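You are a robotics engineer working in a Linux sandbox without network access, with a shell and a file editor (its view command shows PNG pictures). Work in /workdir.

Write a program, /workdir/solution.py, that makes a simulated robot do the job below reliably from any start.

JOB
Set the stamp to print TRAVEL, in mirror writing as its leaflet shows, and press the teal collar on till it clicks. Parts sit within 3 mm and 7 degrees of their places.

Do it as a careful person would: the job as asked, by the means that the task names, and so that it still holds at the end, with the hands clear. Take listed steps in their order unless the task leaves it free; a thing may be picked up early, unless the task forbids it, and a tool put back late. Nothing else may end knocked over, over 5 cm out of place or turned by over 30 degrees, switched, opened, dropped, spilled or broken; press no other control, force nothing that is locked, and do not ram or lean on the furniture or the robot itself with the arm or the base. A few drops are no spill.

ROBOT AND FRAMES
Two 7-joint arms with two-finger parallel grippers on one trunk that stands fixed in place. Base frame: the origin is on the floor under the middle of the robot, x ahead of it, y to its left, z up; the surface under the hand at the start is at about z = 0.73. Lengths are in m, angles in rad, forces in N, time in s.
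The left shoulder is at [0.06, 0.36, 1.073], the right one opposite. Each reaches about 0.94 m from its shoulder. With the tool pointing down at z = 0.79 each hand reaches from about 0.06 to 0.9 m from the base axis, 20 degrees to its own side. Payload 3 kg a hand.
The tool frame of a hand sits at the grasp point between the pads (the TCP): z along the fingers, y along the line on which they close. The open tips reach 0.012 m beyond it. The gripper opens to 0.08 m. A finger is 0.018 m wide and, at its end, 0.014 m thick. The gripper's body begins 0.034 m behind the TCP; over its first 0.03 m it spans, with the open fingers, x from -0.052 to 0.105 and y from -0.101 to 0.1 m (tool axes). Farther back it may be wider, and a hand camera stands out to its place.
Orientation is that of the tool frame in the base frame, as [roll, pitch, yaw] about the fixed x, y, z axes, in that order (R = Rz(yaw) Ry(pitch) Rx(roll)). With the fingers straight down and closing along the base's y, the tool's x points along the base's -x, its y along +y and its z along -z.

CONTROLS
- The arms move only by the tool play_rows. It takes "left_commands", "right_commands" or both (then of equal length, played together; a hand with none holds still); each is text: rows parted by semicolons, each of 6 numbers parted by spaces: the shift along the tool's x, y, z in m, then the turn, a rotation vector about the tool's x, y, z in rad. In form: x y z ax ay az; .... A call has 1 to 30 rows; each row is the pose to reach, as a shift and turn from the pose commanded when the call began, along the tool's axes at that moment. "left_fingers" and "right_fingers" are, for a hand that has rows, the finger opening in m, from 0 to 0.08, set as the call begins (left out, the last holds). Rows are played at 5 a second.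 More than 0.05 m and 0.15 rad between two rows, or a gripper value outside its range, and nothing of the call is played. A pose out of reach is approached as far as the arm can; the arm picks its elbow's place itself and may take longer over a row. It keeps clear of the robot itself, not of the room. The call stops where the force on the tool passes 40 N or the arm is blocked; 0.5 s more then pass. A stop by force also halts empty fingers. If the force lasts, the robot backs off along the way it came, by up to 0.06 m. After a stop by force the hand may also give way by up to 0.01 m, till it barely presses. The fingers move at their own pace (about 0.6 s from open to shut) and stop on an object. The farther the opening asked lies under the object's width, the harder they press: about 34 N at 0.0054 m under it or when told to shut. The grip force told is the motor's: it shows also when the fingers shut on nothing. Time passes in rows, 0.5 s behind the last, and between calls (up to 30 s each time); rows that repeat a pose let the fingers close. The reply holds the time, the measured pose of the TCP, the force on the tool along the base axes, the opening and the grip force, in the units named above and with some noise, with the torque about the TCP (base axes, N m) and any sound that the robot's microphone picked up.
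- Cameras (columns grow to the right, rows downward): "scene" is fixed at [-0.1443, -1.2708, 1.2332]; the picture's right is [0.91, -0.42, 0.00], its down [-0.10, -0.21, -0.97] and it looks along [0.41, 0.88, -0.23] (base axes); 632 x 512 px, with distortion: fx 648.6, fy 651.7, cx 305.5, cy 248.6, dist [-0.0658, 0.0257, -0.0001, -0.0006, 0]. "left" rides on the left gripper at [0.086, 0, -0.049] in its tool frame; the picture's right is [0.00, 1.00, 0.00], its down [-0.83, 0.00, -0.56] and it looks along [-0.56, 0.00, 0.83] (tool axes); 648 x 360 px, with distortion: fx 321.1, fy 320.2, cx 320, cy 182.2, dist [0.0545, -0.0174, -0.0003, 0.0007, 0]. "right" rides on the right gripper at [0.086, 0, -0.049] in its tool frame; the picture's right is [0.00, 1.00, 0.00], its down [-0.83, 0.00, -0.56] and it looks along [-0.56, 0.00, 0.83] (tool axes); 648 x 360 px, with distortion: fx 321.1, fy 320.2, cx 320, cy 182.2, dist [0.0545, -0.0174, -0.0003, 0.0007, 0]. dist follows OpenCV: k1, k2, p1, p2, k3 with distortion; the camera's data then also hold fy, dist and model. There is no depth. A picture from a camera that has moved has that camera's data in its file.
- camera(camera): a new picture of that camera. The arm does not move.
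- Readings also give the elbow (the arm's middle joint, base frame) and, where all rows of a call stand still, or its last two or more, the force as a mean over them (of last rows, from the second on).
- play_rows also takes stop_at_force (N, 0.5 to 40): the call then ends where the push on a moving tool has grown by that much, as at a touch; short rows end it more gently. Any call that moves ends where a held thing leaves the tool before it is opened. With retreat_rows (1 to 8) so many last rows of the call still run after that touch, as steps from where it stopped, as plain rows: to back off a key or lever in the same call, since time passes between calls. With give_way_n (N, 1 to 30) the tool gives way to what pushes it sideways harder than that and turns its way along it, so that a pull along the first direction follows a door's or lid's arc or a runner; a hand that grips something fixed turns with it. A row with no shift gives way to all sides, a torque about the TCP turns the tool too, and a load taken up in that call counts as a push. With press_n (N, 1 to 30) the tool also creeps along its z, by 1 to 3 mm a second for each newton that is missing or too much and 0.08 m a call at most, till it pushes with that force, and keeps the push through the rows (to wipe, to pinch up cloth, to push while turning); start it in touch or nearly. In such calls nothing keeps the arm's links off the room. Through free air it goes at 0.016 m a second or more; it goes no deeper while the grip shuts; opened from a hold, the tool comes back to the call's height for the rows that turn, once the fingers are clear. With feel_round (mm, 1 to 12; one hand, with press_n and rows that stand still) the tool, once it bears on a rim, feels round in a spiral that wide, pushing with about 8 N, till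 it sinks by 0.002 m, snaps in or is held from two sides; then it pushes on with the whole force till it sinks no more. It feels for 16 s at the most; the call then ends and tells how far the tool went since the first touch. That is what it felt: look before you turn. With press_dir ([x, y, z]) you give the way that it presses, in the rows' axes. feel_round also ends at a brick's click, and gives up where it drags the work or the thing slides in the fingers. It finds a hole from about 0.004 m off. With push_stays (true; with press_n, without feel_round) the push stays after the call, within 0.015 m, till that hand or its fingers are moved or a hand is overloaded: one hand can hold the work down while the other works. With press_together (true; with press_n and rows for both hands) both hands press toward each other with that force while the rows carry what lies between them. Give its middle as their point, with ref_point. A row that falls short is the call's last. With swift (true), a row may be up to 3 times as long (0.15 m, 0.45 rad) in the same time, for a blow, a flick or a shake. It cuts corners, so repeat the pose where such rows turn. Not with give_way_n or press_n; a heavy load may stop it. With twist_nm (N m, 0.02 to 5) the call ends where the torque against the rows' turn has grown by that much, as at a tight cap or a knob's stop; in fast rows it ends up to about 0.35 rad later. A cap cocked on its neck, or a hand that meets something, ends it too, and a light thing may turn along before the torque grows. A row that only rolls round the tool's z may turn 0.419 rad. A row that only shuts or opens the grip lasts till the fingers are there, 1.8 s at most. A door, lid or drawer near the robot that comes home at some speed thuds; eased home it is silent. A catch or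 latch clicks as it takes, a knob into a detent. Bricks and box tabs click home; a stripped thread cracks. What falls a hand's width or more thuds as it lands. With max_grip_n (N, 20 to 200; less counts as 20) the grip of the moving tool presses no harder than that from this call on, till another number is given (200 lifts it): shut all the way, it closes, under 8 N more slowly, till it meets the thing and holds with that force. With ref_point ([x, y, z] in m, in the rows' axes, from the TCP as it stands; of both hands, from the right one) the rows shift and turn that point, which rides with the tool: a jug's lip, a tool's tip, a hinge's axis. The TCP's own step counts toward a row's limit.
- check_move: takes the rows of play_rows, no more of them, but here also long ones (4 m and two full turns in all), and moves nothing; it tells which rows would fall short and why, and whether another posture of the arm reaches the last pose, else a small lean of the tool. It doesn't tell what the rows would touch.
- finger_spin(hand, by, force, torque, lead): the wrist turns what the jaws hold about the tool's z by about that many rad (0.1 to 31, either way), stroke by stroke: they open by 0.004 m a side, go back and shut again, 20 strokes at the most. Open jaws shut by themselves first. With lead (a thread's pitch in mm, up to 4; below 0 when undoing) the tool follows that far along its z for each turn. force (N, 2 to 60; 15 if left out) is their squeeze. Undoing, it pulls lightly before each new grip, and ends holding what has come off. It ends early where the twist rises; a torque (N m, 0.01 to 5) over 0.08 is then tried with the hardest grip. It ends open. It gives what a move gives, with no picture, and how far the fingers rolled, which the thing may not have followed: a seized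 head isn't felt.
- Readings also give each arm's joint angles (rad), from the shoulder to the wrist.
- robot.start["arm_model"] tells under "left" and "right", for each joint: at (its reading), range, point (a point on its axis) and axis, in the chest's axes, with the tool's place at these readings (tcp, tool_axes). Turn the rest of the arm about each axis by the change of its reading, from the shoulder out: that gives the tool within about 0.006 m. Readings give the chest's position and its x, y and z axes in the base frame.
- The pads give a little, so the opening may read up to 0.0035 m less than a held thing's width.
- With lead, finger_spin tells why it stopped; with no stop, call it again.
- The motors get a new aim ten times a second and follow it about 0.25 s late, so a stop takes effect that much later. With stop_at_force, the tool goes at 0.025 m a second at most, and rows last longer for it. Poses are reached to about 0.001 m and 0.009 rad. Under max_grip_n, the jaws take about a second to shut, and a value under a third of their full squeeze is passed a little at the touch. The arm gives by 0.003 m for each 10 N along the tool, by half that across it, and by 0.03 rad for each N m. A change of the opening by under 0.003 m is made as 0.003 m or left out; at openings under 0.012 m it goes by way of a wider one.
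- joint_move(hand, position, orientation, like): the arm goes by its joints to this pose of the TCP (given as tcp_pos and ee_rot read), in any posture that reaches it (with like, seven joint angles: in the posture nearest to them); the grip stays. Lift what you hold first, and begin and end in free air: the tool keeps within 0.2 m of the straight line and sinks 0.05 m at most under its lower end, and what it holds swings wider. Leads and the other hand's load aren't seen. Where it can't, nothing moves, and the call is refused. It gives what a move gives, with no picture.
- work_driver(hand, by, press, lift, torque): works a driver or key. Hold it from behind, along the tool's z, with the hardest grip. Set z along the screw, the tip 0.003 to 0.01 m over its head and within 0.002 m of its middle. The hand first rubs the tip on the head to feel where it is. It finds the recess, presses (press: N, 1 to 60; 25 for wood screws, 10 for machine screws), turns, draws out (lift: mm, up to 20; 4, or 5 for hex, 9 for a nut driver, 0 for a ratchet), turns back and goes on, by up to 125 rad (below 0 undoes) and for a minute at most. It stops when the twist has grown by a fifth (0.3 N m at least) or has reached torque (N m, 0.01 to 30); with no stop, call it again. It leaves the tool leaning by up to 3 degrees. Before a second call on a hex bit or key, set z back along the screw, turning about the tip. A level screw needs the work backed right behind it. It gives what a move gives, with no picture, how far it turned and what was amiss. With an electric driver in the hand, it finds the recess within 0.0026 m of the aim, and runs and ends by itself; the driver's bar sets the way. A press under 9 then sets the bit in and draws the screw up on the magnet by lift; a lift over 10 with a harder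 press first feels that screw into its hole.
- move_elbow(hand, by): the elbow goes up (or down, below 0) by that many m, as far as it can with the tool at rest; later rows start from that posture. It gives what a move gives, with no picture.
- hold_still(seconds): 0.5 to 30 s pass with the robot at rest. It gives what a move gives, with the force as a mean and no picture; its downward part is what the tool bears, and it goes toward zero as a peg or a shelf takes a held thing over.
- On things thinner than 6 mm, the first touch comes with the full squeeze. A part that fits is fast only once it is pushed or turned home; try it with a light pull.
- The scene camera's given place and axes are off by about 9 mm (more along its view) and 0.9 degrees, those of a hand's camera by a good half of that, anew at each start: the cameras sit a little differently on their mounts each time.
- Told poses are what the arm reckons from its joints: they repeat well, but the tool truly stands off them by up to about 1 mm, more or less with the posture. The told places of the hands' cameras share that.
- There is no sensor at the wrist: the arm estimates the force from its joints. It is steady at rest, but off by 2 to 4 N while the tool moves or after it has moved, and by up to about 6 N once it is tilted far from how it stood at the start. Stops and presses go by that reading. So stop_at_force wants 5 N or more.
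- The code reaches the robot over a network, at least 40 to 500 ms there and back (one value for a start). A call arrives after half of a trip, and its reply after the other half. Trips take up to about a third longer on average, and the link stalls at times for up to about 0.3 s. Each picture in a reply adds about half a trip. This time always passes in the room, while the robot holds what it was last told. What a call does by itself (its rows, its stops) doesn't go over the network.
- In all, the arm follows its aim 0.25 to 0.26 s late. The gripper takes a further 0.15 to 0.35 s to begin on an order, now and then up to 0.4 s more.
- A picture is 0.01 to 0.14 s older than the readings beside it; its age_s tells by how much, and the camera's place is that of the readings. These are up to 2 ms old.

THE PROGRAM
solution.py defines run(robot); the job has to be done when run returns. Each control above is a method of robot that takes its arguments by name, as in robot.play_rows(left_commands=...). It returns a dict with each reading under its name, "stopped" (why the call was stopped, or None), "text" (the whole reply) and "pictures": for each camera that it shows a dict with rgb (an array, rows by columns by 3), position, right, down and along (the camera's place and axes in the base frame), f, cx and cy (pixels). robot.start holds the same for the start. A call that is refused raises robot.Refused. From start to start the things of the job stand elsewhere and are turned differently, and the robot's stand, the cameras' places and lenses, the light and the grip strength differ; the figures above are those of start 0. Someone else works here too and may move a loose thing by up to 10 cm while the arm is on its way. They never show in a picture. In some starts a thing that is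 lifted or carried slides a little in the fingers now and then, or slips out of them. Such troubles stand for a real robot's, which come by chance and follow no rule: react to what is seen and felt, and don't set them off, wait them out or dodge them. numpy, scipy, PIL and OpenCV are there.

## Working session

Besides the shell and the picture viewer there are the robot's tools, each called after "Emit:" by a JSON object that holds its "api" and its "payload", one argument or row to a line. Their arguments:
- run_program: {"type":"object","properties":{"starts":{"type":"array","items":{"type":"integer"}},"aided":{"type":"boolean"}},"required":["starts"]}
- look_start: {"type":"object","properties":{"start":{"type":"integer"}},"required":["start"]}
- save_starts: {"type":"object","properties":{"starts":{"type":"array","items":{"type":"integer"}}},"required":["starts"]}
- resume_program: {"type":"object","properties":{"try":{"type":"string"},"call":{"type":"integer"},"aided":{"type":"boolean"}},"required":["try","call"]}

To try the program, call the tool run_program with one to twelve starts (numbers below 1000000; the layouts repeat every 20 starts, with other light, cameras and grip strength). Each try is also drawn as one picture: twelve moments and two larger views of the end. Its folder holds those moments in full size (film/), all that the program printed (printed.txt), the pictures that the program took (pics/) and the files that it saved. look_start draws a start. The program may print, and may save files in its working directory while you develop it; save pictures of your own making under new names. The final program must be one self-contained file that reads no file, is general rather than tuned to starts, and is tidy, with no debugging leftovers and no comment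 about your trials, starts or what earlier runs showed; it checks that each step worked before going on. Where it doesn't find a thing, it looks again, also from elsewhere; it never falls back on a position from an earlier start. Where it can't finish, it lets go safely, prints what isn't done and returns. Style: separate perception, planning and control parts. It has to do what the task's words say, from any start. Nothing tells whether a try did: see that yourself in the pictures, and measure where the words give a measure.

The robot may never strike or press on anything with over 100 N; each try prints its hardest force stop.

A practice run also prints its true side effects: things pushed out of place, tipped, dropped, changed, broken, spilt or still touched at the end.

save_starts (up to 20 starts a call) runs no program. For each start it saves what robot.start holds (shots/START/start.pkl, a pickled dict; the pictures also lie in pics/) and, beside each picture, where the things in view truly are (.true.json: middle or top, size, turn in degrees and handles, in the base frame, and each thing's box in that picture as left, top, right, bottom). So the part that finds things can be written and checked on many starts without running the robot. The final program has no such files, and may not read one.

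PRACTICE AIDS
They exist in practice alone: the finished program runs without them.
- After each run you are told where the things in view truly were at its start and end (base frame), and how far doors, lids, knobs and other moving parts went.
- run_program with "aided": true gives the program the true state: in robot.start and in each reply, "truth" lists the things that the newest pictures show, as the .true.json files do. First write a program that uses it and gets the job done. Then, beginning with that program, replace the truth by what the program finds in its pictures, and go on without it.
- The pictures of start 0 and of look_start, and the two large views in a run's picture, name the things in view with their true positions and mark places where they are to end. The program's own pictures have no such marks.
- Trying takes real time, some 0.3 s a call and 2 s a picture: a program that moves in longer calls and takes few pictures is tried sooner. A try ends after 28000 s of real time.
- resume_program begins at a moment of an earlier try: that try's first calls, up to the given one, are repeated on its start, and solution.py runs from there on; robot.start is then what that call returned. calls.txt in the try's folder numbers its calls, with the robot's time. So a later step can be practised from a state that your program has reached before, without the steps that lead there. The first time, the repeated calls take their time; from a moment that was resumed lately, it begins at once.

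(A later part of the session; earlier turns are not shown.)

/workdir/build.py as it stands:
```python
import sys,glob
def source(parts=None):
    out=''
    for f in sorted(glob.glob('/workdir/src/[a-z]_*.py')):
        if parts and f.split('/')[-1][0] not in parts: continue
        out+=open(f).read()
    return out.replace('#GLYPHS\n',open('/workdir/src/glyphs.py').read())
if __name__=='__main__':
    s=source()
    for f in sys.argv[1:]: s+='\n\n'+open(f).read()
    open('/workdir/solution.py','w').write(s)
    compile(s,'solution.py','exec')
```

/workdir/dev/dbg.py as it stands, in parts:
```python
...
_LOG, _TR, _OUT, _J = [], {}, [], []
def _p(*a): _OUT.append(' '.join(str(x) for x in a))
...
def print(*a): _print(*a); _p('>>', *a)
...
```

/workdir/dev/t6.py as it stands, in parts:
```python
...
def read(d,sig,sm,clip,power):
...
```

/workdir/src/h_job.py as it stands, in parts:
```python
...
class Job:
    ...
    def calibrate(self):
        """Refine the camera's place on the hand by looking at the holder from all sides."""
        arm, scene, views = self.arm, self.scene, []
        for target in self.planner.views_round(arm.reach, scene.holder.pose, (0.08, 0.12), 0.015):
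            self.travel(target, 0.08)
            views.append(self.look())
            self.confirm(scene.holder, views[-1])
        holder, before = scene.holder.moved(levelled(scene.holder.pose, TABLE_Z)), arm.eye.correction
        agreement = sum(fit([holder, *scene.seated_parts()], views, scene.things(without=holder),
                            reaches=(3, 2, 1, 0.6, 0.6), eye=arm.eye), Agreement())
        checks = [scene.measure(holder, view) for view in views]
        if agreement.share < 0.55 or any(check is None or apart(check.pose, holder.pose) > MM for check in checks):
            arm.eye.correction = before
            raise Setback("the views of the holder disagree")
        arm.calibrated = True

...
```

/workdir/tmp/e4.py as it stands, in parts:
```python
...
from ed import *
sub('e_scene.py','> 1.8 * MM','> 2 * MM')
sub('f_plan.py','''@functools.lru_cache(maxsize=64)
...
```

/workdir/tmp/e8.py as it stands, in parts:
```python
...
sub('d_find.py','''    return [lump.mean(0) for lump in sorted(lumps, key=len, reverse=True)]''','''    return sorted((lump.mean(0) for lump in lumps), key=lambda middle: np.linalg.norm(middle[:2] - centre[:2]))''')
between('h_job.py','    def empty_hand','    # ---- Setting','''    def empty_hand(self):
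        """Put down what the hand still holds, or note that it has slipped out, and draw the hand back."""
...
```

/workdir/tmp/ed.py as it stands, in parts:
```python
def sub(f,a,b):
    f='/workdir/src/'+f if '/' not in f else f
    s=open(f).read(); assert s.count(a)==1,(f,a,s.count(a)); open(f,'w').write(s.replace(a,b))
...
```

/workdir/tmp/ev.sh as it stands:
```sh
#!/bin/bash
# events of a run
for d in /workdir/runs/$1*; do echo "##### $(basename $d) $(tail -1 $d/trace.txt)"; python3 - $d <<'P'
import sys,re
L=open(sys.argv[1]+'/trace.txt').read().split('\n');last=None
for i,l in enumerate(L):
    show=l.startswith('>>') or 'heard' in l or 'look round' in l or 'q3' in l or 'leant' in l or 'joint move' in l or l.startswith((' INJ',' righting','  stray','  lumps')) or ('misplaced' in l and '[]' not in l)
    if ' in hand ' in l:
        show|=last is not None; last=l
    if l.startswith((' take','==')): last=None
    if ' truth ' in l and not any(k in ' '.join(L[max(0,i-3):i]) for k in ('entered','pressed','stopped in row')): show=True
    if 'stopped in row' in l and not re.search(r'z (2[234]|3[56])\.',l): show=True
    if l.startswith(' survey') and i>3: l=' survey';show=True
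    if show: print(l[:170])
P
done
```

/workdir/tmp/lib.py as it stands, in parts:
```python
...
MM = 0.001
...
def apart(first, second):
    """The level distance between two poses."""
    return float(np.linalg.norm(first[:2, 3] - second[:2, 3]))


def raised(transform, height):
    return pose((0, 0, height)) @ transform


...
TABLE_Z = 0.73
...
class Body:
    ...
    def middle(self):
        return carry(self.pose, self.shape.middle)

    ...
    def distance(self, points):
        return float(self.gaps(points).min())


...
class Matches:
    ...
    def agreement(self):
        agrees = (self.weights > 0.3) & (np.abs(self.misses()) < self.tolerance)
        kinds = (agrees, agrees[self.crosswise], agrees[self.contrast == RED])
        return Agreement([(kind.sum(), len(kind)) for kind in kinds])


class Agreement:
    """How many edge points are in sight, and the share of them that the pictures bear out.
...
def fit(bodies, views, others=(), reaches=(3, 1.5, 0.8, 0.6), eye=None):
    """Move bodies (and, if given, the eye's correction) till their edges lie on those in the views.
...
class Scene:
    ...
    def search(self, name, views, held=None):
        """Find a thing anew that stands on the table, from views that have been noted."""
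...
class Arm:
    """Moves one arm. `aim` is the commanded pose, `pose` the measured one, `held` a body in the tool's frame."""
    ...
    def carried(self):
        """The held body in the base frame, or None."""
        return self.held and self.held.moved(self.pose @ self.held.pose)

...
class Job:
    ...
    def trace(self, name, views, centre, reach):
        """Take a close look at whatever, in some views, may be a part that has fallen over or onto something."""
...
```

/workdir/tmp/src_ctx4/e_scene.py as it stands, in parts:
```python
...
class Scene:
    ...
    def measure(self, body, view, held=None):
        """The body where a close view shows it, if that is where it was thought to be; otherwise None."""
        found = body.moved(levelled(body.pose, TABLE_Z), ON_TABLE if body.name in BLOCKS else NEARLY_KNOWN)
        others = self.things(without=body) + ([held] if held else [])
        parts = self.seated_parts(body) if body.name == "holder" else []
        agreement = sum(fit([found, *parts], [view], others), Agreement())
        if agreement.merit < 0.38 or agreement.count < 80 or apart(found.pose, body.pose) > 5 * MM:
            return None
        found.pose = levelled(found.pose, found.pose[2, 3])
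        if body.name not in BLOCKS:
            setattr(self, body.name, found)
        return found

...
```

View /workdir/tmp/a.png

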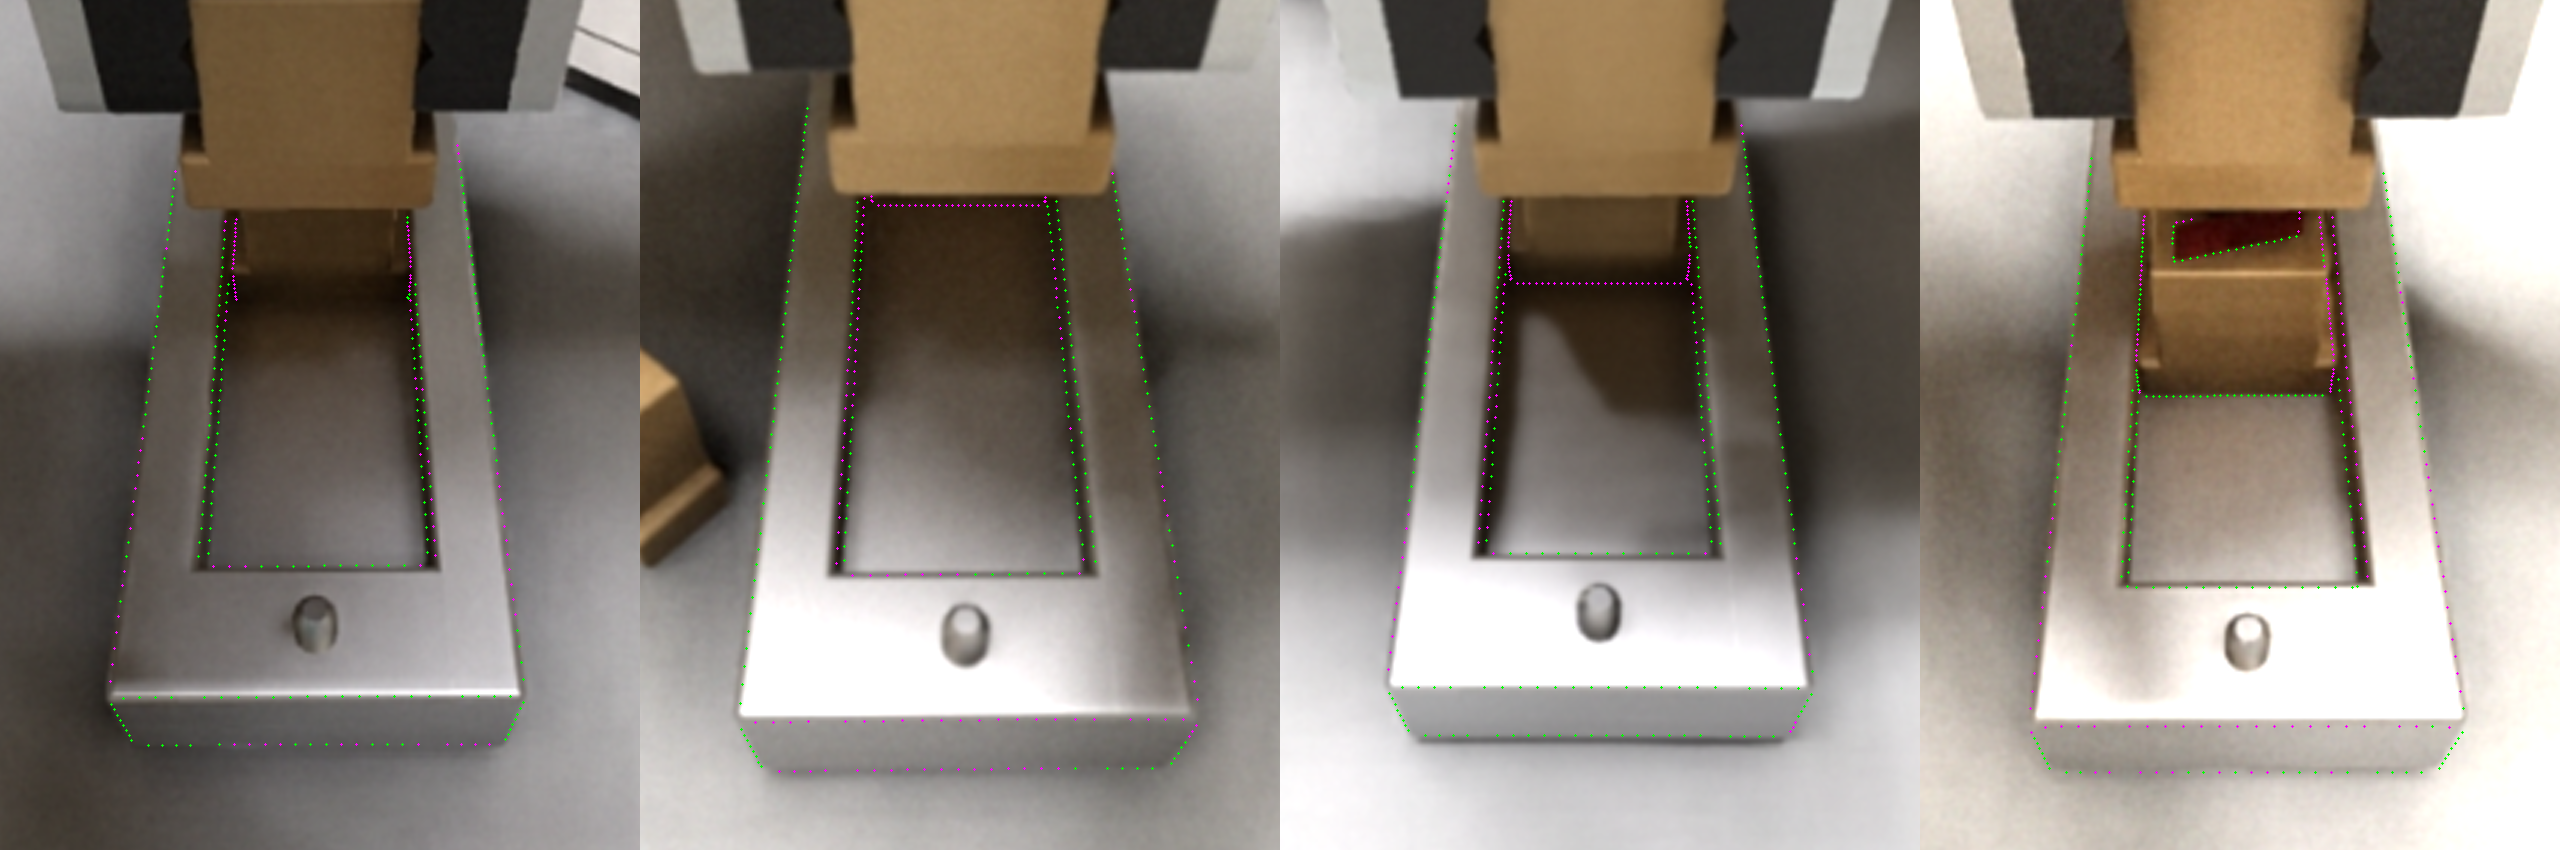

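```bash
cd /workdir && python3 - <<'E'
import glob,re,collections
import numpy as np
S=collections.defaultdict(list); C=[]
for f in sorted(glob.glob('runs/01[2-9]*/trace.txt')):
    if '017' in f: continue
    L=open(f).read().split('\n')
    for i,l in enumerate(L):
        m=re.match(r'    fit #(\d+) (p\d+) m ([\d.]+) (\w+) ([\d.]+) ([\d.]+) n(\d+) \[(.*?)\]',l)
        if m and L[i-1].startswith(' take'): S['take'].append((float(m[3]),f[5:17],l[4:110]))
        if m and m[4]!='holder' and re.match(r'    fit.* holder',L[i-1]) and '|' not in l and 'misplaced' not in L[i+1] and L[i-1].split()[2]==m[2]: S['held'].append((float(m[5]),f[5:17],l[4:110]))
        if l.startswith('  eye'):
            d=[np.linalg.norm([float(x) for x in re.search(r'\[(.*?)\]',k)[1].split()[:2]]) for k in L[i-4:i] if '[' in k]; C.append((max(d),f[5:17],L[i-5][:70]))
        if 'misplaced' in l:
            sh=[float(x) for x in re.findall(r'\| [A-Z] ([\d.]+)',L[i-1])]
            if sh: S['letters'].append((min(sh),f[5:17],L[i-1][4:140]+l))
for k in S:
    v=np.array([s[0] for s in S[k]]); print(k,len(v),np.histogram(v,np.arange(0,1.05,.1))[0])
    for s in sorted(S[k])[:22 if k=='take' else 10]: print('  ',s[1],s[2])
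print(sorted(C)[::-1][:6])
E
```

```text
take 299 [  1   0   0   0   0   2   2  17  86 191]
   016_start133 fit #401 p96 m 0.00 collar 0.00 0.00 n513 [-0.   0.1  0.  -0.   0.  -2.1]
   016_start136 fit #42 p17 m 0.52 holder 0.68 0.75 n450 [-0.4 -0.2 -0.8  0.   1.   4. ]
   013_start120 fit #123 p38 m 0.56 R 0.86 0.65 n179 [ 0.3  0.1  0.  -0.1  0.1  9.2]
   013_start134 fit #122 p28 m 0.61 E 0.82 0.74 n194 [ -0.4  -0.   -0.1   0.2   0.1 -31.3]
   015_start129 fit #257 p88 m 0.66 R 0.88 0.76 n179 [ -0.    0.2   0.1  -0.    0.  -42.3]
   012_start122 fit #32 p12 m 0.71 T 0.89 0.80 n172 [ -0.   -0.5  -0.1   0.1  -0.3 -15.6]
   019_start140 fit #120 p27 m 0.73 V 0.86 0.85 n187 [  0.1   0.1   0.1  -0.1  -0.  -47.8]
   019_start143 fit #160 p44 m 0.73 R 0.84 0.87 n176 [  0.3   0.1  -0.   -0.1  -0.2 -34.4]
   019_start143 fit #176 p49 m 0.73 R 0.87 0.84 n175 [  0.2   0.3  -0.   -0.   -0.2 -42. ]
   014_start128 fit #93 p24 m 0.74 A 0.86 0.86 n187 [-0.2  0.2 -0.2  0.3  0.2 37.4]
   019_start142 fit #35 p12 m 0.74 T 0.90 0.82 n172 [ -0.   -0.4  -0.1   0.   -0.1 -12. ]
   014_start122 fit #35 p12 m 0.75 T 0.90 0.84 n172 [ -0.   -0.3  -0.1   0.1  -0.2 -15.8]
   016_start133 fit #268 p74 m 0.75 A 0.87 0.86 n181 [ 0.2  0.3 -0.1  0.1  0.1 32.3]
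   016_start133 fit #360 p90 m 0.76 E 0.91 0.84 n188 [ -0.4  -0.1  -0.1   0.1   0.2 -37. ]
   019_start142 fit #173 p37 m 0.76 E 0.93 0.82 n192 [  0.2   0.    0.1   0.   -0.1 -10.8]
   019_start147 fit #105 p26 m 0.76 V 0.91 0.83 n186 [ 0.5  0.1  0.   0.3 -0.1 15.7]
   019_start143 fit #365 p99 m 0.77 L 0.93 0.83 n161 [ 0.3  0.1 -0.2 -0.3 -0.3 42.1]
   019_start148 fit #110 p27 m 0.77 A 0.92 0.84 n187 [-0.  -0.1 -0.1 -0.   0.2 28.8]
   014_start124 fit #44 p16 m 0.78 T 0.91 0.86 n183 [ -0.2  -0.3   0.   -0.3  -0.  -14. ]
   016_start133 fit #122 p37 m 0.78 T 0.91 0.86 n179 [ 0.2 -0.2  0.1 -0.1  0.  42. ]
   016_start133 fit #140 p40 m 0.79 R 0.91 0.87 n177 [  0.    0.1  -0.    0.2  -0.2 -31.6]
   016_start136 fit #216 p60 m 0.79 A 0.90 0.88 n184 [  0.2  -0.1  -0.    0.   -0.3 -37.5]
held 204 [  0   1   0   0   0   2   6  19  30 146]
   019_start145 fit #59 p19 m 0.00 T 0.14 0.00 n132 [-0.5 -0.2 -2.8  1.9 41.2 -0.7]
   016_start131 fit #75 p24 m 0.23 T 0.56 0.41 n45 [-0.3  0.1  0.3 -0.2  2.4 -0.3]
   014_start128 fit #220 p39 m 0.39 collar 0.58 0.67 n367 [-0.3 -0.1 -3.8  0.5  9.2 -1.9]
   014_start126 fit #61 p18 m 0.39 T 0.62 0.62 n199 [-0.5 -0.1 -0.2 -0.  -0.  -2.1]
   014_start122 fit #118 p27 m 0.38 A 0.64 0.60 n78 [-1.3  0.1 -0.1  1.6 71.6 -0.7]
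   013_start120 fit #108 p35 m 0.43 T 0.66 0.64 n200 [-0.   0.3  0.  -0.1  0.1 -1.1]
   014_start126 fit #70 p20 m 0.33 R 0.68 0.47 n73 [-1.  -0.   0.1 -0.4 14.2  0.1]
   019_start140 fit #82 p22 m 0.32 R 0.68 0.47 n66 [ -0.3   0.1   1.1   0.4 -10.5  -0.5]
   014_start128 fit #233 p42 m 0.59 collar 0.69 0.86 n366 [-0.2  0.1 -0.7  1.1 -9.6  6.2]
   015_start129 fit #387 p121 m 0.41 A 0.72 0.57 n75 [-0.1  0.   0.4  0.6 -5.3 -0.1]
letters 139 [  0   0   0   0   0   1   1   2   7 128]
   015_start129 fit #575 p160 m 0.74 T 0.69 1.00 n102 [-0.7  0.5  0.2 -0.1 -0.   1.1] | R 0.97 | A 0.96 | V 0.58 | E 0.96 | L 0.96  misplaced ['V']
   016_start137 fit #221 p49 m 0.64 T 0.63 1.00 n94 [-0.6 -0.1 -0.   0.1 -0.1 -0.6] | R 0.88 | A 0.62 | V 0.93 | E 0.97  misplaced []
   016_start139 fit #294 p69 m 0.70 T 0.68 1.00 n98 [-0.1  0.3  0.1 -0.1 -0.1  0.6] | R 0.95 | A 0.98 | V 0.95 | E 0.94 | L 0.76  misplaced []
   016_start137 fit #289 p65 m 0.72 T 0.61 0.97 n94 [-0.7 -0.2 -0.   0.1 -0.1  1.2] | R 0.88 | A 1.00 | V 0.96 | E 0.97 | L 0.78  misplaced []
   016_start133 fit #266 p73 m 0.63 T 0.61 0.81 n103 [-0.1  0.7  0.1 -0.4 -0.1 -1. ] | R 0.84  misplaced []
   016_start132 fit #186 p45 m 0.65 T 0.63 1.00 n87 [-0.7 -0.   0.1 -0.1 -0.  -0.3] | R 0.96 | A 0.88 | V 0.95  misplaced []
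   019_start140 fit #180 p35 m 0.76 T 0.66 1.00 n96 [-0.8  0.1  0.1 -0.1 -0.1 -0.1] | R 0.93 | A 0.96 | V 0.88 | E 0.92 | L 0.96  misplaced []
   019_start143 fit #301 p82 m 0.59 T 0.59 0.81 n92 [-0.7 -0.1  0.2 -0.2 -0.  -0.7] | R 0.93 | A 0.98 | V 0.88  misplaced []
   016_start133 fit #340 p84 m 0.66 T 0.66 0.94 n96 [-0.4  0.5  0.1 -0.2 -0.  -0.1] | R 0.90 | A 0.92 | V 0.89  misplaced []
   016_start133 fit #438 p103 m 0.91 T 0.93 1.00 n86 [-0.9  0.2  0.1 -0.1 -0.1 -0.1] | R 0.90 | A 0.98 | V 0.89 | E 0.91 | L 0.96 | collar 0.00  misplaced []
[(np.float64(0.8), '012_start138', '    fit #50 p20 m 0.72 holder 0.86 0.84 n1875 [-0.2  0.2 -0.1  1.7  0.'), (np.float64(0.7280109889280517), '019_start143', '    fit #38 p15 m 0.70 holder 0.82 0.85 n1846 [ 0.  -0.  -0.1 -2.2 -2.'), (np.float64(0.7071067811865475), '016_start139', '    fit #38 p15 m 0.73 holder 0.86 0.84 n1858 [-0.7 -0.4 -0.1 -2.   0.'), (np.float64(0.6082762530298219), '019_start143', '    fit #281 p79 m 0.63 holder 0.82 0.71 n1354 [-0.6 -0.2 -0.6 -1.6 -3'), (np.float64(0.6082762530298219), '014_start123', '    fit #38 p15 m 0.60 holder 0.81 0.74 n1862 [-0.2 -0.2 -0.1 -2.1 -0.'), (np.float64(0.6082762530298219), '014_start122', '    fit #52 p17 m 0.78 holder 0.90 0.87 n1850 [ 0.4  0.  -0.   2.4  4.')]
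```

```bash
cd /workdir && cat > tmp/p1.py <<'E'
import sys; sys.path.insert(0,'/workdir/tmp')
from ed import *
sub('e_scene.py','''        agreement = sum(fit([found, *parts], [view], others), Agreement())
        if agreement.merit < 0.38 or agreement.count < 80 or apart(found.pose, body.pose) > 5 * MM:
            return None
''','''        own, *rest = fit([found, *parts], [view], others)
        seen = any(agreement.merit > 0.27 and agreement.count >= 80 for agreement in (own, sum(rest, own)))
        if not seen or apart(found.pose, body.pose) > 5 * MM:
            return None
''')
sub('h_job.py','apart(check.pose, holder.pose) > MM for','apart(check.pose, holder.pose) > 1.5 * MM for')
E
python3 tmp/p1.py; grep -n "heard\|side effects" -r runs/0*/trace.txt | grep -v snap | head; cat runs/019_start143/calls.txt | wc -l; ls runs/019_start143 runs/019_start143/film
```

```text
runs/009_start135/trace.txt:278:   #255 t 577 z 190.3 F [1.6, 0.7, 1.9] w 0.0349 stopped in row 9 (right hand): the held thing left the tool; the commanded pose is now the measured one ['heard: thud']
415
runs/019_start143:
calls.txt
film
film.png
log.pkl
pics
printed.txt
solution.py
trace.txt

runs/019_start143/film:
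00_0s.png
01_32s.png
02_60s.png
03_140s.png
04_176s.png
05_223s.png
06_289s.png
07_374s.png
08_466s.png
09_640s.png
10_797s.png
11_980s.png
```

View /workdir/runs/019_start143/film.png

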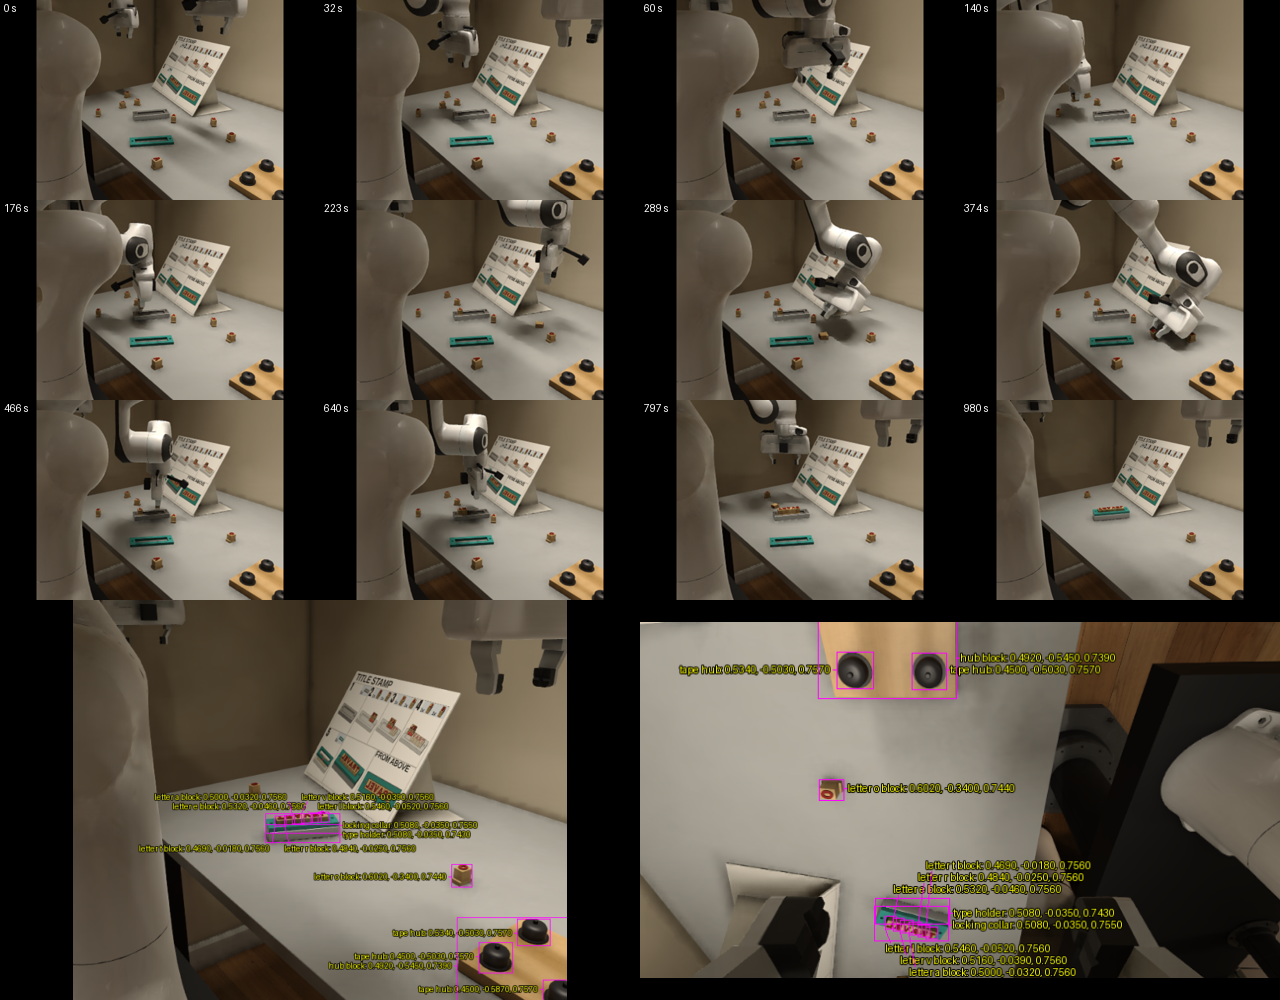

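```bash
cd /workdir && cat > dev/inj2.py <<'E'

_play, _rng, _drops = Arm.play, [], {}
def _slip(arm, poses, fingers=None, **options):
    if not _rng: _rng.append(np.random.default_rng(int(arm.robot.start['pictures']['left']['rgb'].sum()) % 100000))
    rng, scene = _rng[0], _J[0].scene
    if arm.held and arm.still_holds and arm.held.name != 'holder' and fingers is None and _drops.get(arm.held.name, 0) < 1:
        name = arm.held.name
        over = scene.holder.distance(arm.carried.middle[None] * (1, 1, 0) + (0, 0, TABLE_Z + 0.01)) < 0.001
        high = arm.carried.lowest > (0.028 if over else -1)
        if high and rng.random() < ((0.2 if name == 'collar' else 0.07) if over else (0.5 if name == 'collar' else 0.1) * (len(poses) > 12)):
            cut = int(len(poses) * rng.uniform(0.3, 1))
            if over and len(poses) > 2: cut = min(cut, 2)
            if cut: _play(arm, poses[:cut], **options)
            _drops[name] = _drops.get(name, 0) + 1
            _p(' INJECT', name, 'over' if over else 'carry', cut, len(poses), 'low %.0f' % (arm.carried.lowest * 1000))
            _play(arm, [arm.aim] + (poses[cut:cut + 3] if not over else []), fingers=min(0.08, arm.opening + 0.014))
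            _play(arm, [raised(arm.aim, 0.02)]); _play(arm, [arm.aim], fingers=0.0)
            return False
    return _play(arm, poses, fingers, **options)
Arm.play = _slip
E
python3 build.py dev/dbg.py dev/inj2.py
```

```text
(no output)
```

Emit:
{"api": "run_program", "payload": {
  "starts": [150,151,152,153,154,156],
  "aided": true
}}

```text
start 150: the program ran to its end; ended at 1179 s after 586 calls; force stops 0; side effects: none; picture: runs/020_start150/film.png
truly, at the start (base frame, m): type holder middle [0.454, -0.071, 0.743], turned 7.0 degrees; letter l block middle [0.537, 0.153, 0.744], turned -104.0 degrees; letter e block middle [0.459, 0.198, 0.744], turned -28.0 degrees; letter v block middle [0.565, 0.097, 0.744], turned 148.0 degrees; letter a block middle [0.306, 0.253, 0.744], turned -127.0 degrees; letter r block middle [0.334, 0.149, 0.744], turned 84.0 degrees; letter t block middle [0.623, 0.445, 0.744], turned -40.0 degrees; locking collar middle [0.433, 0.067, 0.734], turned -169.0 degrees; letter o block middle [0.552, -0.14, 0.744], turned -96.0 degrees; letter s block middle [0.502, 0.415, 0.744], turned -85.0 degrees; stamp leaflet middle [0.713, 0.154, 0.863], turned -89.0 degrees; tape hub middle [0.484, -0.303, 0.757], turned -90.0 degrees; tape hub middle [0.4, -0.303, 0.757], turned -90.0 degrees; hub block middle [0.442, -0.345, 0.739], turned -90.0 degrees
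truly, at the end (base frame, m): type holder middle [0.455, -0.075, 0.743], turned 7.0 degrees; letter l block middle [0.414, -0.081, 0.756], turned 7.0 degrees; letter e block middle [0.429, -0.079, 0.756], turned 7.0 degrees; letter v block middle [0.446, -0.076, 0.756], turned 7.0 degrees; letter a block middle [0.464, -0.074, 0.756], turned 7.0 degrees; letter r block middle [0.481, -0.072, 0.756], turned 7.0 degrees; letter t block middle [0.497, -0.07, 0.756], turned 8.0 degrees; locking collar middle [0.455, -0.075, 0.755], turned 7.0 degrees; tape hub middle [0.4, -0.387, 0.757], turned -90.0 degrees; tape hub middle [0.484, -0.387, 0.757], turned -90.0 degrees; letter s block middle [0.502, 0.415, 0.744], turned -85.0 degrees; hub block middle [0.442, -0.345, 0.739], turned -90.0 degrees; tape hub middle [0.4, -0.303, 0.757], turned -90.0 degrees; tape hub middle [0.484, -0.303, 0.757], turned -90.0 degrees; dispenser leaflet middle [0.731, -0.56, 0.863], turned -90.0 degrees
Again, as the T does not go in.
Again, as the R does not go in.
Again, as the A slipped out of the fingers.
Again, as the V slipped out of the fingers.
Again, as the L slipped out of the fingers.
Again, as the collar slipped out of the fingers.
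The stamp is set to TRAVEL and its collar has clicked.

start 151: the program ran to its end; ended at 2318 s after 918 calls; force stops 0; side effects: none; picture: runs/020_start151/film.png
truly, at the start (base frame, m): type holder middle [0.476, 0.126, 0.743], turned -117.0 degrees; letter l block middle [0.328, 0.051, 0.744], turned 53.0 degrees; letter e block middle [0.492, 0.24, 0.744], turned 152.0 degrees; letter v block middle [0.45, -0.041, 0.744], turned 72.0 degrees; letter a block middle [0.567, 0.262, 0.744], turned 104.0 degrees; letter r block middle [0.565, 0.075, 0.744], turned -161.0 degrees; letter t block middle [0.59, 0.364, 0.744], turned 46.0 degrees; locking collar middle [0.578, -0.056, 0.734], turned 96.0 degrees; letter s block middle [0.502, 0.365, 0.744], turned -85.0 degrees; stamp leaflet middle [0.747, 0.152, 0.863], turned -84.0 degrees; letter o block middle [0.552, -0.19, 0.744], turned -96.0 degrees
truly, at the end (base frame, m): type holder middle [0.477, 0.126, 0.743], turned -116.0 degrees; letter l block middle [0.458, 0.089, 0.756], turned 64.0 degrees; letter e block middle [0.465, 0.103, 0.756], turned 64.0 degrees; letter v block middle [0.473, 0.118, 0.756], turned 64.0 degrees; letter a block middle [0.48, 0.134, 0.756], turned 64.0 degrees; letter r block middle [0.488, 0.15, 0.756], turned 64.0 degrees; letter t block middle [0.495, 0.165, 0.756], turned 64.0 degrees; locking collar middle [0.477, 0.126, 0.755], turned 64.0 degrees; tape hub middle [0.4, -0.437, 0.757], turned -90.0 degrees; tape hub middle [0.484, -0.437, 0.757], turned -90.0 degrees; tape hub middle [0.4, -0.353, 0.757], turned -90.0 degrees; hub block middle [0.442, -0.395, 0.739], turned -90.0 degrees; tape hub middle [0.484, -0.353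, 0.757], turned -90.0 degrees; letter s block middle [0.502, 0.365, 0.744], turned -85.0 degrees; dispenser leaflet middle [0.731, -0.61, 0.863], turned -90.0 degrees
Again, as the T does not go in.
Again, as the R slipped out of the fingers.
Again, as the A slipped out of the fingers.
Again, as the L does not go in.
Again, as the E does not sit as it should.
Again, as the E does not go in.
Again, as the V does not sit as it should.
Again, as the collar slipped out of the fingers.
The stamp is set to TRAVEL and its collar has clicked.

start 152: the program ran to its end; ended at 1413 s after 680 calls; force stops 0; side effects: none; picture: runs/020_start152/film.png
truly, at the start (base frame, m): type holder middle [0.611, 0.251, 0.743], turned 95.0 degrees; letter l block middle [0.429, 0.219, 0.744], turned -115.0 degrees; letter e block middle [0.633, 0.373, 0.744], turned -115.0 degrees; letter v block middle [0.648, 0.146, 0.744], turned 153.0 degrees; letter a block middle [0.609, 0.059, 0.744], turned -52.0 degrees; letter r block middle [0.545, 0.24, 0.744], turned 83.0 degrees; letter t block middle [0.502, 0.275, 0.744], turned 157.0 degrees; locking collar middle [0.449, 0.003, 0.734], turned 101.0 degrees; letter s block middle [0.552, 0.415, 0.744], turned -85.0 degrees; letter o block middle [0.602, -0.14, 0.744], turned -96.0 degrees; stamp leaflet middle [0.82, 0.124, 0.863], turned -100.0 degrees; tape hub middle [0.534, -0.303, 0.757], turned -90.0 degrees
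truly, at the end (base frame, m): type holder middle [0.612, 0.251, 0.743], turned 95.0 degrees; letter l block middle [0.616, 0.21, 0.756], turned 96.0 degrees; letter e block middle [0.614, 0.225, 0.756], turned 96.0 degrees; letter v block middle [0.613, 0.242, 0.756], turned 95.0 degrees; letter a block middle [0.611, 0.26, 0.756], turned 95.0 degrees; letter r block middle [0.61, 0.277, 0.756], turned 95.0 degrees; letter t block middle [0.608, 0.294, 0.756], turned 95.0 degrees; locking collar middle [0.612, 0.251, 0.755], turned 95.0 degrees; tape hub middle [0.45, -0.387, 0.757], turned -90.0 degrees; tape hub middle [0.534, -0.387, 0.757], turned -90.0 degrees; letter s block middle [0.552, 0.415, 0.744], turned -85.0 degrees; tape hub middle [0.45, -0.303, 0.757], turned -90.0 degrees; hub block middle [0.492, -0.345, 0.739], turned -90.0 degrees; tape hub middle [0.534, -0.303, 0.757], turned -90.0 degrees; dispenser leaflet middle [0.781, -0.56, 0.863], turned -90.0 degrees
Again, as the A does not go in.
Again, as the E does not go in.
Again, as the L does not go in.
Again, as the E does not sit as it should.
Again, as the collar does not go in.
The stamp is set to TRAVEL and its collar has clicked.

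start 153: the program ran to its end; ended at 879 s after 412 calls; force stops 0; side effects: none; picture: runs/020_start153/film.png
truly, at the start (base frame, m): type holder middle [0.476, 0.156, 0.743], turned -94.0 degrees; letter l block middle [0.402, 0.262, 0.744], turned -3.0 degrees; letter e block middle [0.591, 0.255, 0.744], turned -172.0 degrees; letter v block middle [0.62, 0.181, 0.744], turned 87.0 degrees; letter a block middle [0.553, 0.152, 0.744], turned 137.0 degrees; letter r block middle [0.482, 0.044, 0.744], turned -97.0 degrees; letter t block middle [0.546, 0.234, 0.744], turned -101.0 degrees; locking collar middle [0.566, -0.011, 0.734], turned 71.0 degrees; letter o block middle [0.602, -0.14, 0.744], turned -96.0 degrees; stamp leaflet middle [0.799, 0.205, 0.863], turned -80.0 degrees; letter s block middle [0.552, 0.415, 0.744], turned -85.0 degrees; tape hub middle [0.534, -0.303, 0.757], turned -90.0 degrees; tape hub middle [0.45, -0.303, 0.757], turned -90.0 degrees; hub block middle [0.492, -0.345, 0.739], turned -90.0 degrees; tape hub middle [0.534, -0.387, 0.757], turned -90.0 degrees
truly, at the end (base frame, m): type holder middle [0.476, 0.157, 0.743], turned -95.0 degrees; letter l block middle [0.473, 0.114, 0.756], turned 85.0 degrees; letter e block middle [0.474, 0.13, 0.756], turned 85.0 degrees; letter v block middle [0.475, 0.146, 0.756], turned 85.0 degrees; letter a block middle [0.477, 0.164, 0.756], turned 85.0 degrees; letter r block middle [0.478, 0.182, 0.756], turned 85.0 degrees; letter t block middle [0.479, 0.198, 0.756], turned 85.0 degrees; locking collar middle [0.476, 0.157, 0.755], turned 85.0 degrees; tape hub middle [0.45, -0.387, 0.757], turned -90.0 degrees; tape hub middle [0.534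, -0.387, 0.757], turned -90.0 degrees; letter s block middle [0.552, 0.415, 0.744], turned -85.0 degrees; tape hub middle [0.45, -0.303, 0.757], turned -90.0 degrees; hub block middle [0.492, -0.345, 0.739], turned -90.0 degrees; tape hub middle [0.534, -0.303, 0.757], turned -90.0 degrees; dispenser leaflet middle [0.781, -0.56, 0.863], turned -90.0 degrees
Again, as the A slipped out of the fingers.
Again, as the V slipped out of the fingers.
Again, as the E slipped out of the fingers.
Again, as the collar does not go in.
Not done: the A does not sit as it should under the collar.

start 154: the program ran to its end; ended at 880 s after 394 calls; force stops 0; side effects: none; picture: runs/020_start154/film.png
truly, at the start (base frame, m): type holder middle [0.381, 0.055, 0.743], turned -171.0 degrees; letter l block middle [0.559, 0.203, 0.744], turned -16.0 degrees; letter e block middle [0.565, 0.054, 0.744], turned -102.0 degrees; letter v block middle [0.482, -0.012, 0.744], turned -145.0 degrees; letter a block middle [0.599, 0.139, 0.744], turned -36.0 degrees; letter r block middle [0.485, 0.075, 0.744], turned 83.0 degrees; letter t block middle [0.495, -0.097, 0.744], turned -146.0 degrees; locking collar middle [0.404, -0.206, 0.734], turned 25.0 degrees; letter o block middle [0.552, -0.24, 0.744], turned -96.0 degrees; stamp leaflet middle [0.777, 0.07, 0.863], turned -91.0 degrees; tape hub middle [0.484, -0.403, 0.757], turned -90.0 degrees; letter s block middle [0.502, 0.315, 0.744], turned -85.0 degrees; tape hub middle [0.4, -0.403, 0.757], turned -90.0 degrees; hub block middle [0.442, -0.445, 0.739], turned -90.0 degrees; tape hub middle [0.484, -0.487, 0.757], turned -90.0 degrees; tape hub middle [0.4, -0.487, 0.757], turned -90.0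 degrees
truly, at the end (base frame, m): type holder middle [0.381, 0.055, 0.743], turned -171.0 degrees; letter l block middle [0.341, 0.049, 0.756], turned 9.0 degrees; letter e block middle [0.356, 0.051, 0.756], turned 9.0 degrees; letter v block middle [0.372, 0.053, 0.756], turned 9.0 degrees; letter a block middle [0.39, 0.056, 0.756], turned 9.0 degrees; letter r block middle [0.407, 0.059, 0.756], turned 9.0 degrees; letter t block middle [0.423, 0.061, 0.756], turned 9.0 degrees; locking collar middle [0.381, 0.055, 0.755], turned -171.0 degrees; tape hub middle [0.4, -0.487, 0.757], turned -90.0 degrees; tape hub middle [0.484, -0.487, 0.757], turned -90.0 degrees; tape hub middle [0.4, -0.403, 0.757], turned -90.0 degrees; tape hub middle [0.484, -0.403, 0.757], turned -90.0 degrees; hub block middle [0.442, -0.445, 0.739], turned -90.0 degrees; letter s block middle [0.502, 0.315, 0.744], turned -85.0 degrees; dispenser leaflet middle [0.731, -0.66, 0.863], turned -90.0 degrees; letter o block middle [0.552, -0.24, 0.744], turned -96.0 degrees
Again, as the T slipped out of the fingers.
Again, as the A slipped out of the fingers.
Again, as the V does not stand as it seemed to.
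Again, as the collar slipped out of the fingers.
The stamp is set to TRAVEL and its collar has clicked.

start 156: the program ran to its end; ended at 1158 s after 447 calls; force stops 0; side effects: none; picture: runs/020_start156/film.png
truly, at the start (base frame, m): type holder middle [0.556, 0.009, 0.743], turned 112.0 degrees; letter l block middle [0.567, -0.111, 0.744], turned -89.0 degrees; letter e block middle [0.531, 0.255, 0.744], turned -171.0 degrees; letter v block middle [0.499, -0.106, 0.744], turned 80.0 degrees; letter a block middle [0.456, -0.037, 0.744], turned 12.0 degrees; letter r block middle [0.422, -0.356, 0.744], turned -12.0 degrees; letter t block middle [0.633, -0.172, 0.744], turned 21.0 degrees; locking collar middle [0.388, -0.076, 0.734], turned -74.0 degrees; letter o block middle [0.602, -0.34, 0.744], turned -96.0 degrees; letter s block middle [0.552, 0.215, 0.744], turned -85.0 degrees; stamp leaflet middle [0.792, -0.074, 0.863], turned -96.0 degrees; tape hub middle [0.534, -0.503, 0.757], turned -90.0 degrees; tape hub middle [0.45, -0.503, 0.757], turned -90.0 degrees; hub block middle [0.492, -0.545, 0.739], turned -90.0 degrees
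truly, at the end (base frame, m): type holder middle [0.556, 0.009, 0.743], turned 112.0 degrees; letter l block middle [0.571, -0.03, 0.756], turned 112.0 degrees; letter e block middle [0.565, -0.015, 0.756], turned 112.0 degrees; letter v block middle [0.559, 0.0, 0.756], turned 112.0 degrees; letter a block middle [0.553, 0.017, 0.756], turned 112.0 degrees; letter r block middle [0.546, 0.033, 0.756], turned 111.0 degrees; letter t block middle [0.54, 0.049, 0.756], turned 112.0 degrees; locking collar middle [0.556, 0.009, 0.755], turned -69.0 degrees; tape hub middle [0.45, -0.503, 0.757], turned -90.0 degrees; tape hub middle [0.534, -0.503, 0.757], turned -90.0 degrees; hub block middle [0.492, -0.545, 0.739], turned -90.0 degrees; letter o block middle [0.602, -0.34, 0.744], turned -96.0 degrees
Again, as the T slipped out of the fingers.
Again, as the R slipped out of the fingers.
Again, as the R slipped out of the fingers.
Again, as the collar does not go in.
The stamp is set to TRAVEL and its collar has clicked.
```

```bash
cd /workdir && bash tmp/ev.sh 020_start153 | tail -25; tail -14 runs/020_start153/trace.txt | cut -c1-220; bash tmp/ev.sh 020_start151 | sed -n '/INJECT L/,$p' | grep -v "lumps\|q3\|in hand\|stopped in" | cut -c1-140
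```

```text
     #322 t 678 in hand collar [-0.2  0.1 43.3] tilt 0
     #323 t 679 in hand collar [-0.1  0.  41.4] tilt 0
     #324 t 679 in hand collar [-0.8 -0.1 39.2] tilt 0
     #325 t 680 in hand collar [-0.7 -0.3 37.5] tilt 0
     #326 t 681 in hand collar [-1.  -0.2 35.8] tilt 0
     #327 t 682 in hand collar [ 0.2 -0.1 33.8] tilt 0
     #328 t 683 in hand collar [-0.8 -0.  31.7] tilt 0
     #330 t 684 in hand collar [-1.  -0.4 29.6] tilt 0
     #331 t 686 truth E ([0.474, 0.129, 0.756], 85.0, 0)
     #331 t 686 in hand collar [-1.  -0.4 26.3] tilt 0
   #331 t 686 z 52.3 F [-1.9, 2.6, 0.3] w 0.0 stopped in row 6 (left hand): the force on the tool changed by as much as w 
>> Again, as the collar does not go in.
 look round collar
  lumps #341 p73 [[476.0, 156.0, 760.0]]
  lumps #352 p77 [[476.0, 157.0, 757.0]]
  stray collar mid [476. 157. 756.] up [ 0.   -0.01 -1.  ] low 21.5
 righting side 1 axis 1 lean -0 -> -0 z 36 cost 1.2 to collar mid [566. 112. 734.] up [-0.  0. -1.] low 0.0
     #357 t 767 in hand collar [35.5 -0.   9.5] tilt 0
   #360 t 775 z 14.3 F [-0.3, -0.4, -0.4] w 0.0451 stopped in row 9 (left hand): the force on the tool changed by as much as w 
 look round collar
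     #379 t 816 in hand collar [-0.2  0.2 12. ] tilt 1
   #396 t 833 z 36.8 F [-5.0, 1.5, 11.7] w 0.0446  ['heard: snap']
  misplaced ['V', 'E']
  misplaced ['A', 'V', 'E']
>> Not done: the A does not sit as it should under the collar.
   #394 t 831 z 37.7 F [-3.1, 0.5, 9.1] w 0.0446  
   #395 t 832 z 37.5 F [-3.9, 1.1, 11.8] w 0.0446  
   #396 t 833 z 36.8 F [-5.0, 1.5, 11.7] w 0.0446  ['heard: snap']
   #397 t 834 z 36.8 F [-4.9, 2.2, 14.6] w 0.0446  
   #398 t 834 z 36.8 F [-0.8, -0.1, 1.1] w 0.0446  
  pressed clicked True
     #399 t 836 truth collar ([0.476, 0.157, 0.755], 85.0, 0)
    fit #402 p84 m 0.87 holder 0.61 0.59 n38 [ 0.2 -0.4 -0.   0.1  0.  -1.2] | T 0.98 | R 0.96 | A 0.95 | V 0.89 | E 0.79 | L 0.96 | collar 0.00
    fit #402 p84 m 0.97 T 0.98 1.00 n105 [-1.2  0.1  0.5 -0.  -0.1 -0. ] | R 0.96 | A 0.98 | V 0.89 | E 0.99 | L 1.00 | collar 0.00
  misplaced ['V', 'E']
    fit #410 p88 m 0.73 T 0.88 0.79 n405 [-1.5  0.3  0.7 -0.2 -0.   0.6] | R 0.90 | A 0.91 | V 0.90 | E 0.97 | L 0.81 | collar 0.00
  misplaced ['A', 'V', 'E']
>> Not done: the A does not sit as it should under the collar.
cpu 109
 INJECT L over 0 1 low 43
>> Again, as the L does not go in.
 look round L
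  stray L mid [457.  89. 759.] up [0.01 0.33 0.94] low 11.8
 righting side 1 axis 1 lean 0 -> 1 z 38 cost 7.0 to L mid [414.  -1. 743.] up [-0. -0.  1.] low 0.0
     #418 t 1021 truth L ([0.459, 0.089, 0.756], 64.0, 0)
     #419 t 1022 truth E ([0.466, 0.103, 0.796], 64.0, 1)
     #420 t 1026 truth E ([0.403, 0.011, 0.793], 134.0, 1)
     #421 t 1029 truth E ([0.403, 0.01, 0.748], 134.0, 1)
     #422 t 1031 truth E ([0.403, 0.01, 0.744], 134.0, 1)
 look round L
  stray L mid [409.   4. 746.] up [ 0.84 -0.01  0.54] low 2.7
 righting side 1 axis 1 lean 18 -> -39 z 23 cost 0.7 to L mid [416.  -3. 743.] up [0. 0. 1.] low -0.0
     #447 t 1111 truth E ([0.403, 0.011, 0.784], 135.0, 0)
     #448 t 1115 truth E ([0.412, 0.001, 0.802], 134.0, 57)
     #449 t 1118 truth E ([0.412, 0.0, 0.756], 134.0, 57)
 look round L
  stray L mid [417.  -6. 753.] up [ 1.   -0.02  0.  ] low 14.9
 righting side 1 axis 1 lean 26 -> -46 z 26 cost 0.9 to L mid [409.   3. 744.] up [ 0.31 -0.    0.95] low 0.0
     #480 t 1212 truth L ([0.422, -0.01, 0.737], 178.0, 90)
     #480 t 1212 truth E ([0.418, -0.006, 0.753], 176.0, 90)
     #481 t 1214 truth E ([0.418, -0.007, 0.792], -119.0, 90)
     #482 t 1220 truth E ([0.413, -0.004, 0.798], -113.0, 45)
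     #483 t 1226 truth E ([0.408, 0.004, 0.797], -46.0, 18)
     #484 t 1228 truth E ([0.407, 0.006, 0.755], -46.0, 36)
 look round L
  stray L mid [398.  16. 737.] up [1.   0.03 0.01] low -0.5
 righting side 1 axis 1 lean 26 -> -46 z 23 cost 1.8 to L mid [404.   5. 744.] up [ 0.3  -0.    0.95] low 0.0
     #508 t 1309 truth E ([0.399, 0.014, 0.738], 73.0, 90)
     #509 t 1311 truth E ([0.399, 0.014, 0.777], 67.0, 90)
     #510 t 1315 truth E ([0.404, 0.004, 0.791], -45.0, 18)
     #511 t 1318 truth E ([0.405, 0.005, 0.75], -45.0, 18)
     #512 t 1320 truth E ([0.405, 0.005, 0.745], -45.0, 18)
 look round L
  stray L mid [424. -11. 737.] up [ 1.   -0.02 -0.01] low -0.3
 righting side 1 axis 1 lean 26 -> -46 z 17 cost 1.2 to L mid [460. -62. 744.] up [ 0.32 -0.    0.95] low 0.0
     #540 t 1414 truth L ([0.424, -0.012, 0.738], 37.0, 90)
 look round L
  misplaced ['E']
  misplaced ['E']
>> Again, as the E does not sit as it should.
 look round E
 righting side 1 axis 1 lean -0 -> -0 z 35 cost 0.0 to L mid [563.  89. 743.] up [0. 0. 1.] low -0.0
 INJECT E over 2 17 low 40
>> Again, as the E does not go in.
     #637 t 1646 truth E ([0.465, 0.102, 0.756], 65.0, 0)
 look round E
  stray E mid [465. 102. 755.] up [-0.01 -0.02  1.  ] low 12.0
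 righting side 1 axis 1 lean 0 -> -0 z 35 cost 0.0 to E mid [420.  -3. 743.] up [-0.  0.  1.] low 0.0
     #660 t 1722 truth V ([0.471, 0.117, 0.797], 65.0, 0)
     #661 t 1726 truth V ([0.407, 0.009, 0.796], 135.0, 1)
     #662 t 1729 truth V ([0.407, 0.009, 0.752], 135.0, 1)
     #663 t 1732 truth V ([0.407, 0.009, 0.744], 135.0, 1)
 look round E
  stray E mid [412.   5. 745.] up [ 0.75 -0.    0.67] low 0.5
 righting side 1 axis 1 lean -46 -> 2 z 22 cost 0.4 to E mid [405.  12. 743.] up [-0.  0.  1.] low 0.0
 look round E
  stray E mid [454. -27. 737.] up [ 1.   -0.   -0.01] low -0.7
 righting side 1 axis 1 lean -46 -> 26 z 18 cost 1.6 to E mid [466. -45. 744.] up [0.32 0.   0.95] low 0.0
     #717 t 1904 truth E ([0.454, -0.025, 0.738], -151.0, 90)
 look round E
  misplaced ['V']
  misplaced ['V']
>> Again, as the V does not sit as it should.
 look round V
 righting side 1 axis 1 lean -0 -> -0 z 35 cost 0.0 to E mid [390. 149. 743.] up [0. 0. 1.] low 0.0
 INJECT collar carry 13 15 low 63
>> Again, as the collar slipped out of the fingers.
     #859 t 2211 truth collar ([0.543, 0.099, 0.734], 65.0, 0)
 look round collar
     #874 t 2250 truth collar ([0.557, 0.086, 0.734], 65.0, 0)
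   #910 t 2299 z 33.9 F [-3.0, -3.0, 13.4] w 0.045  ['heard: snap']
>> The stamp is set to TRAVEL and its collar has clicked.
```

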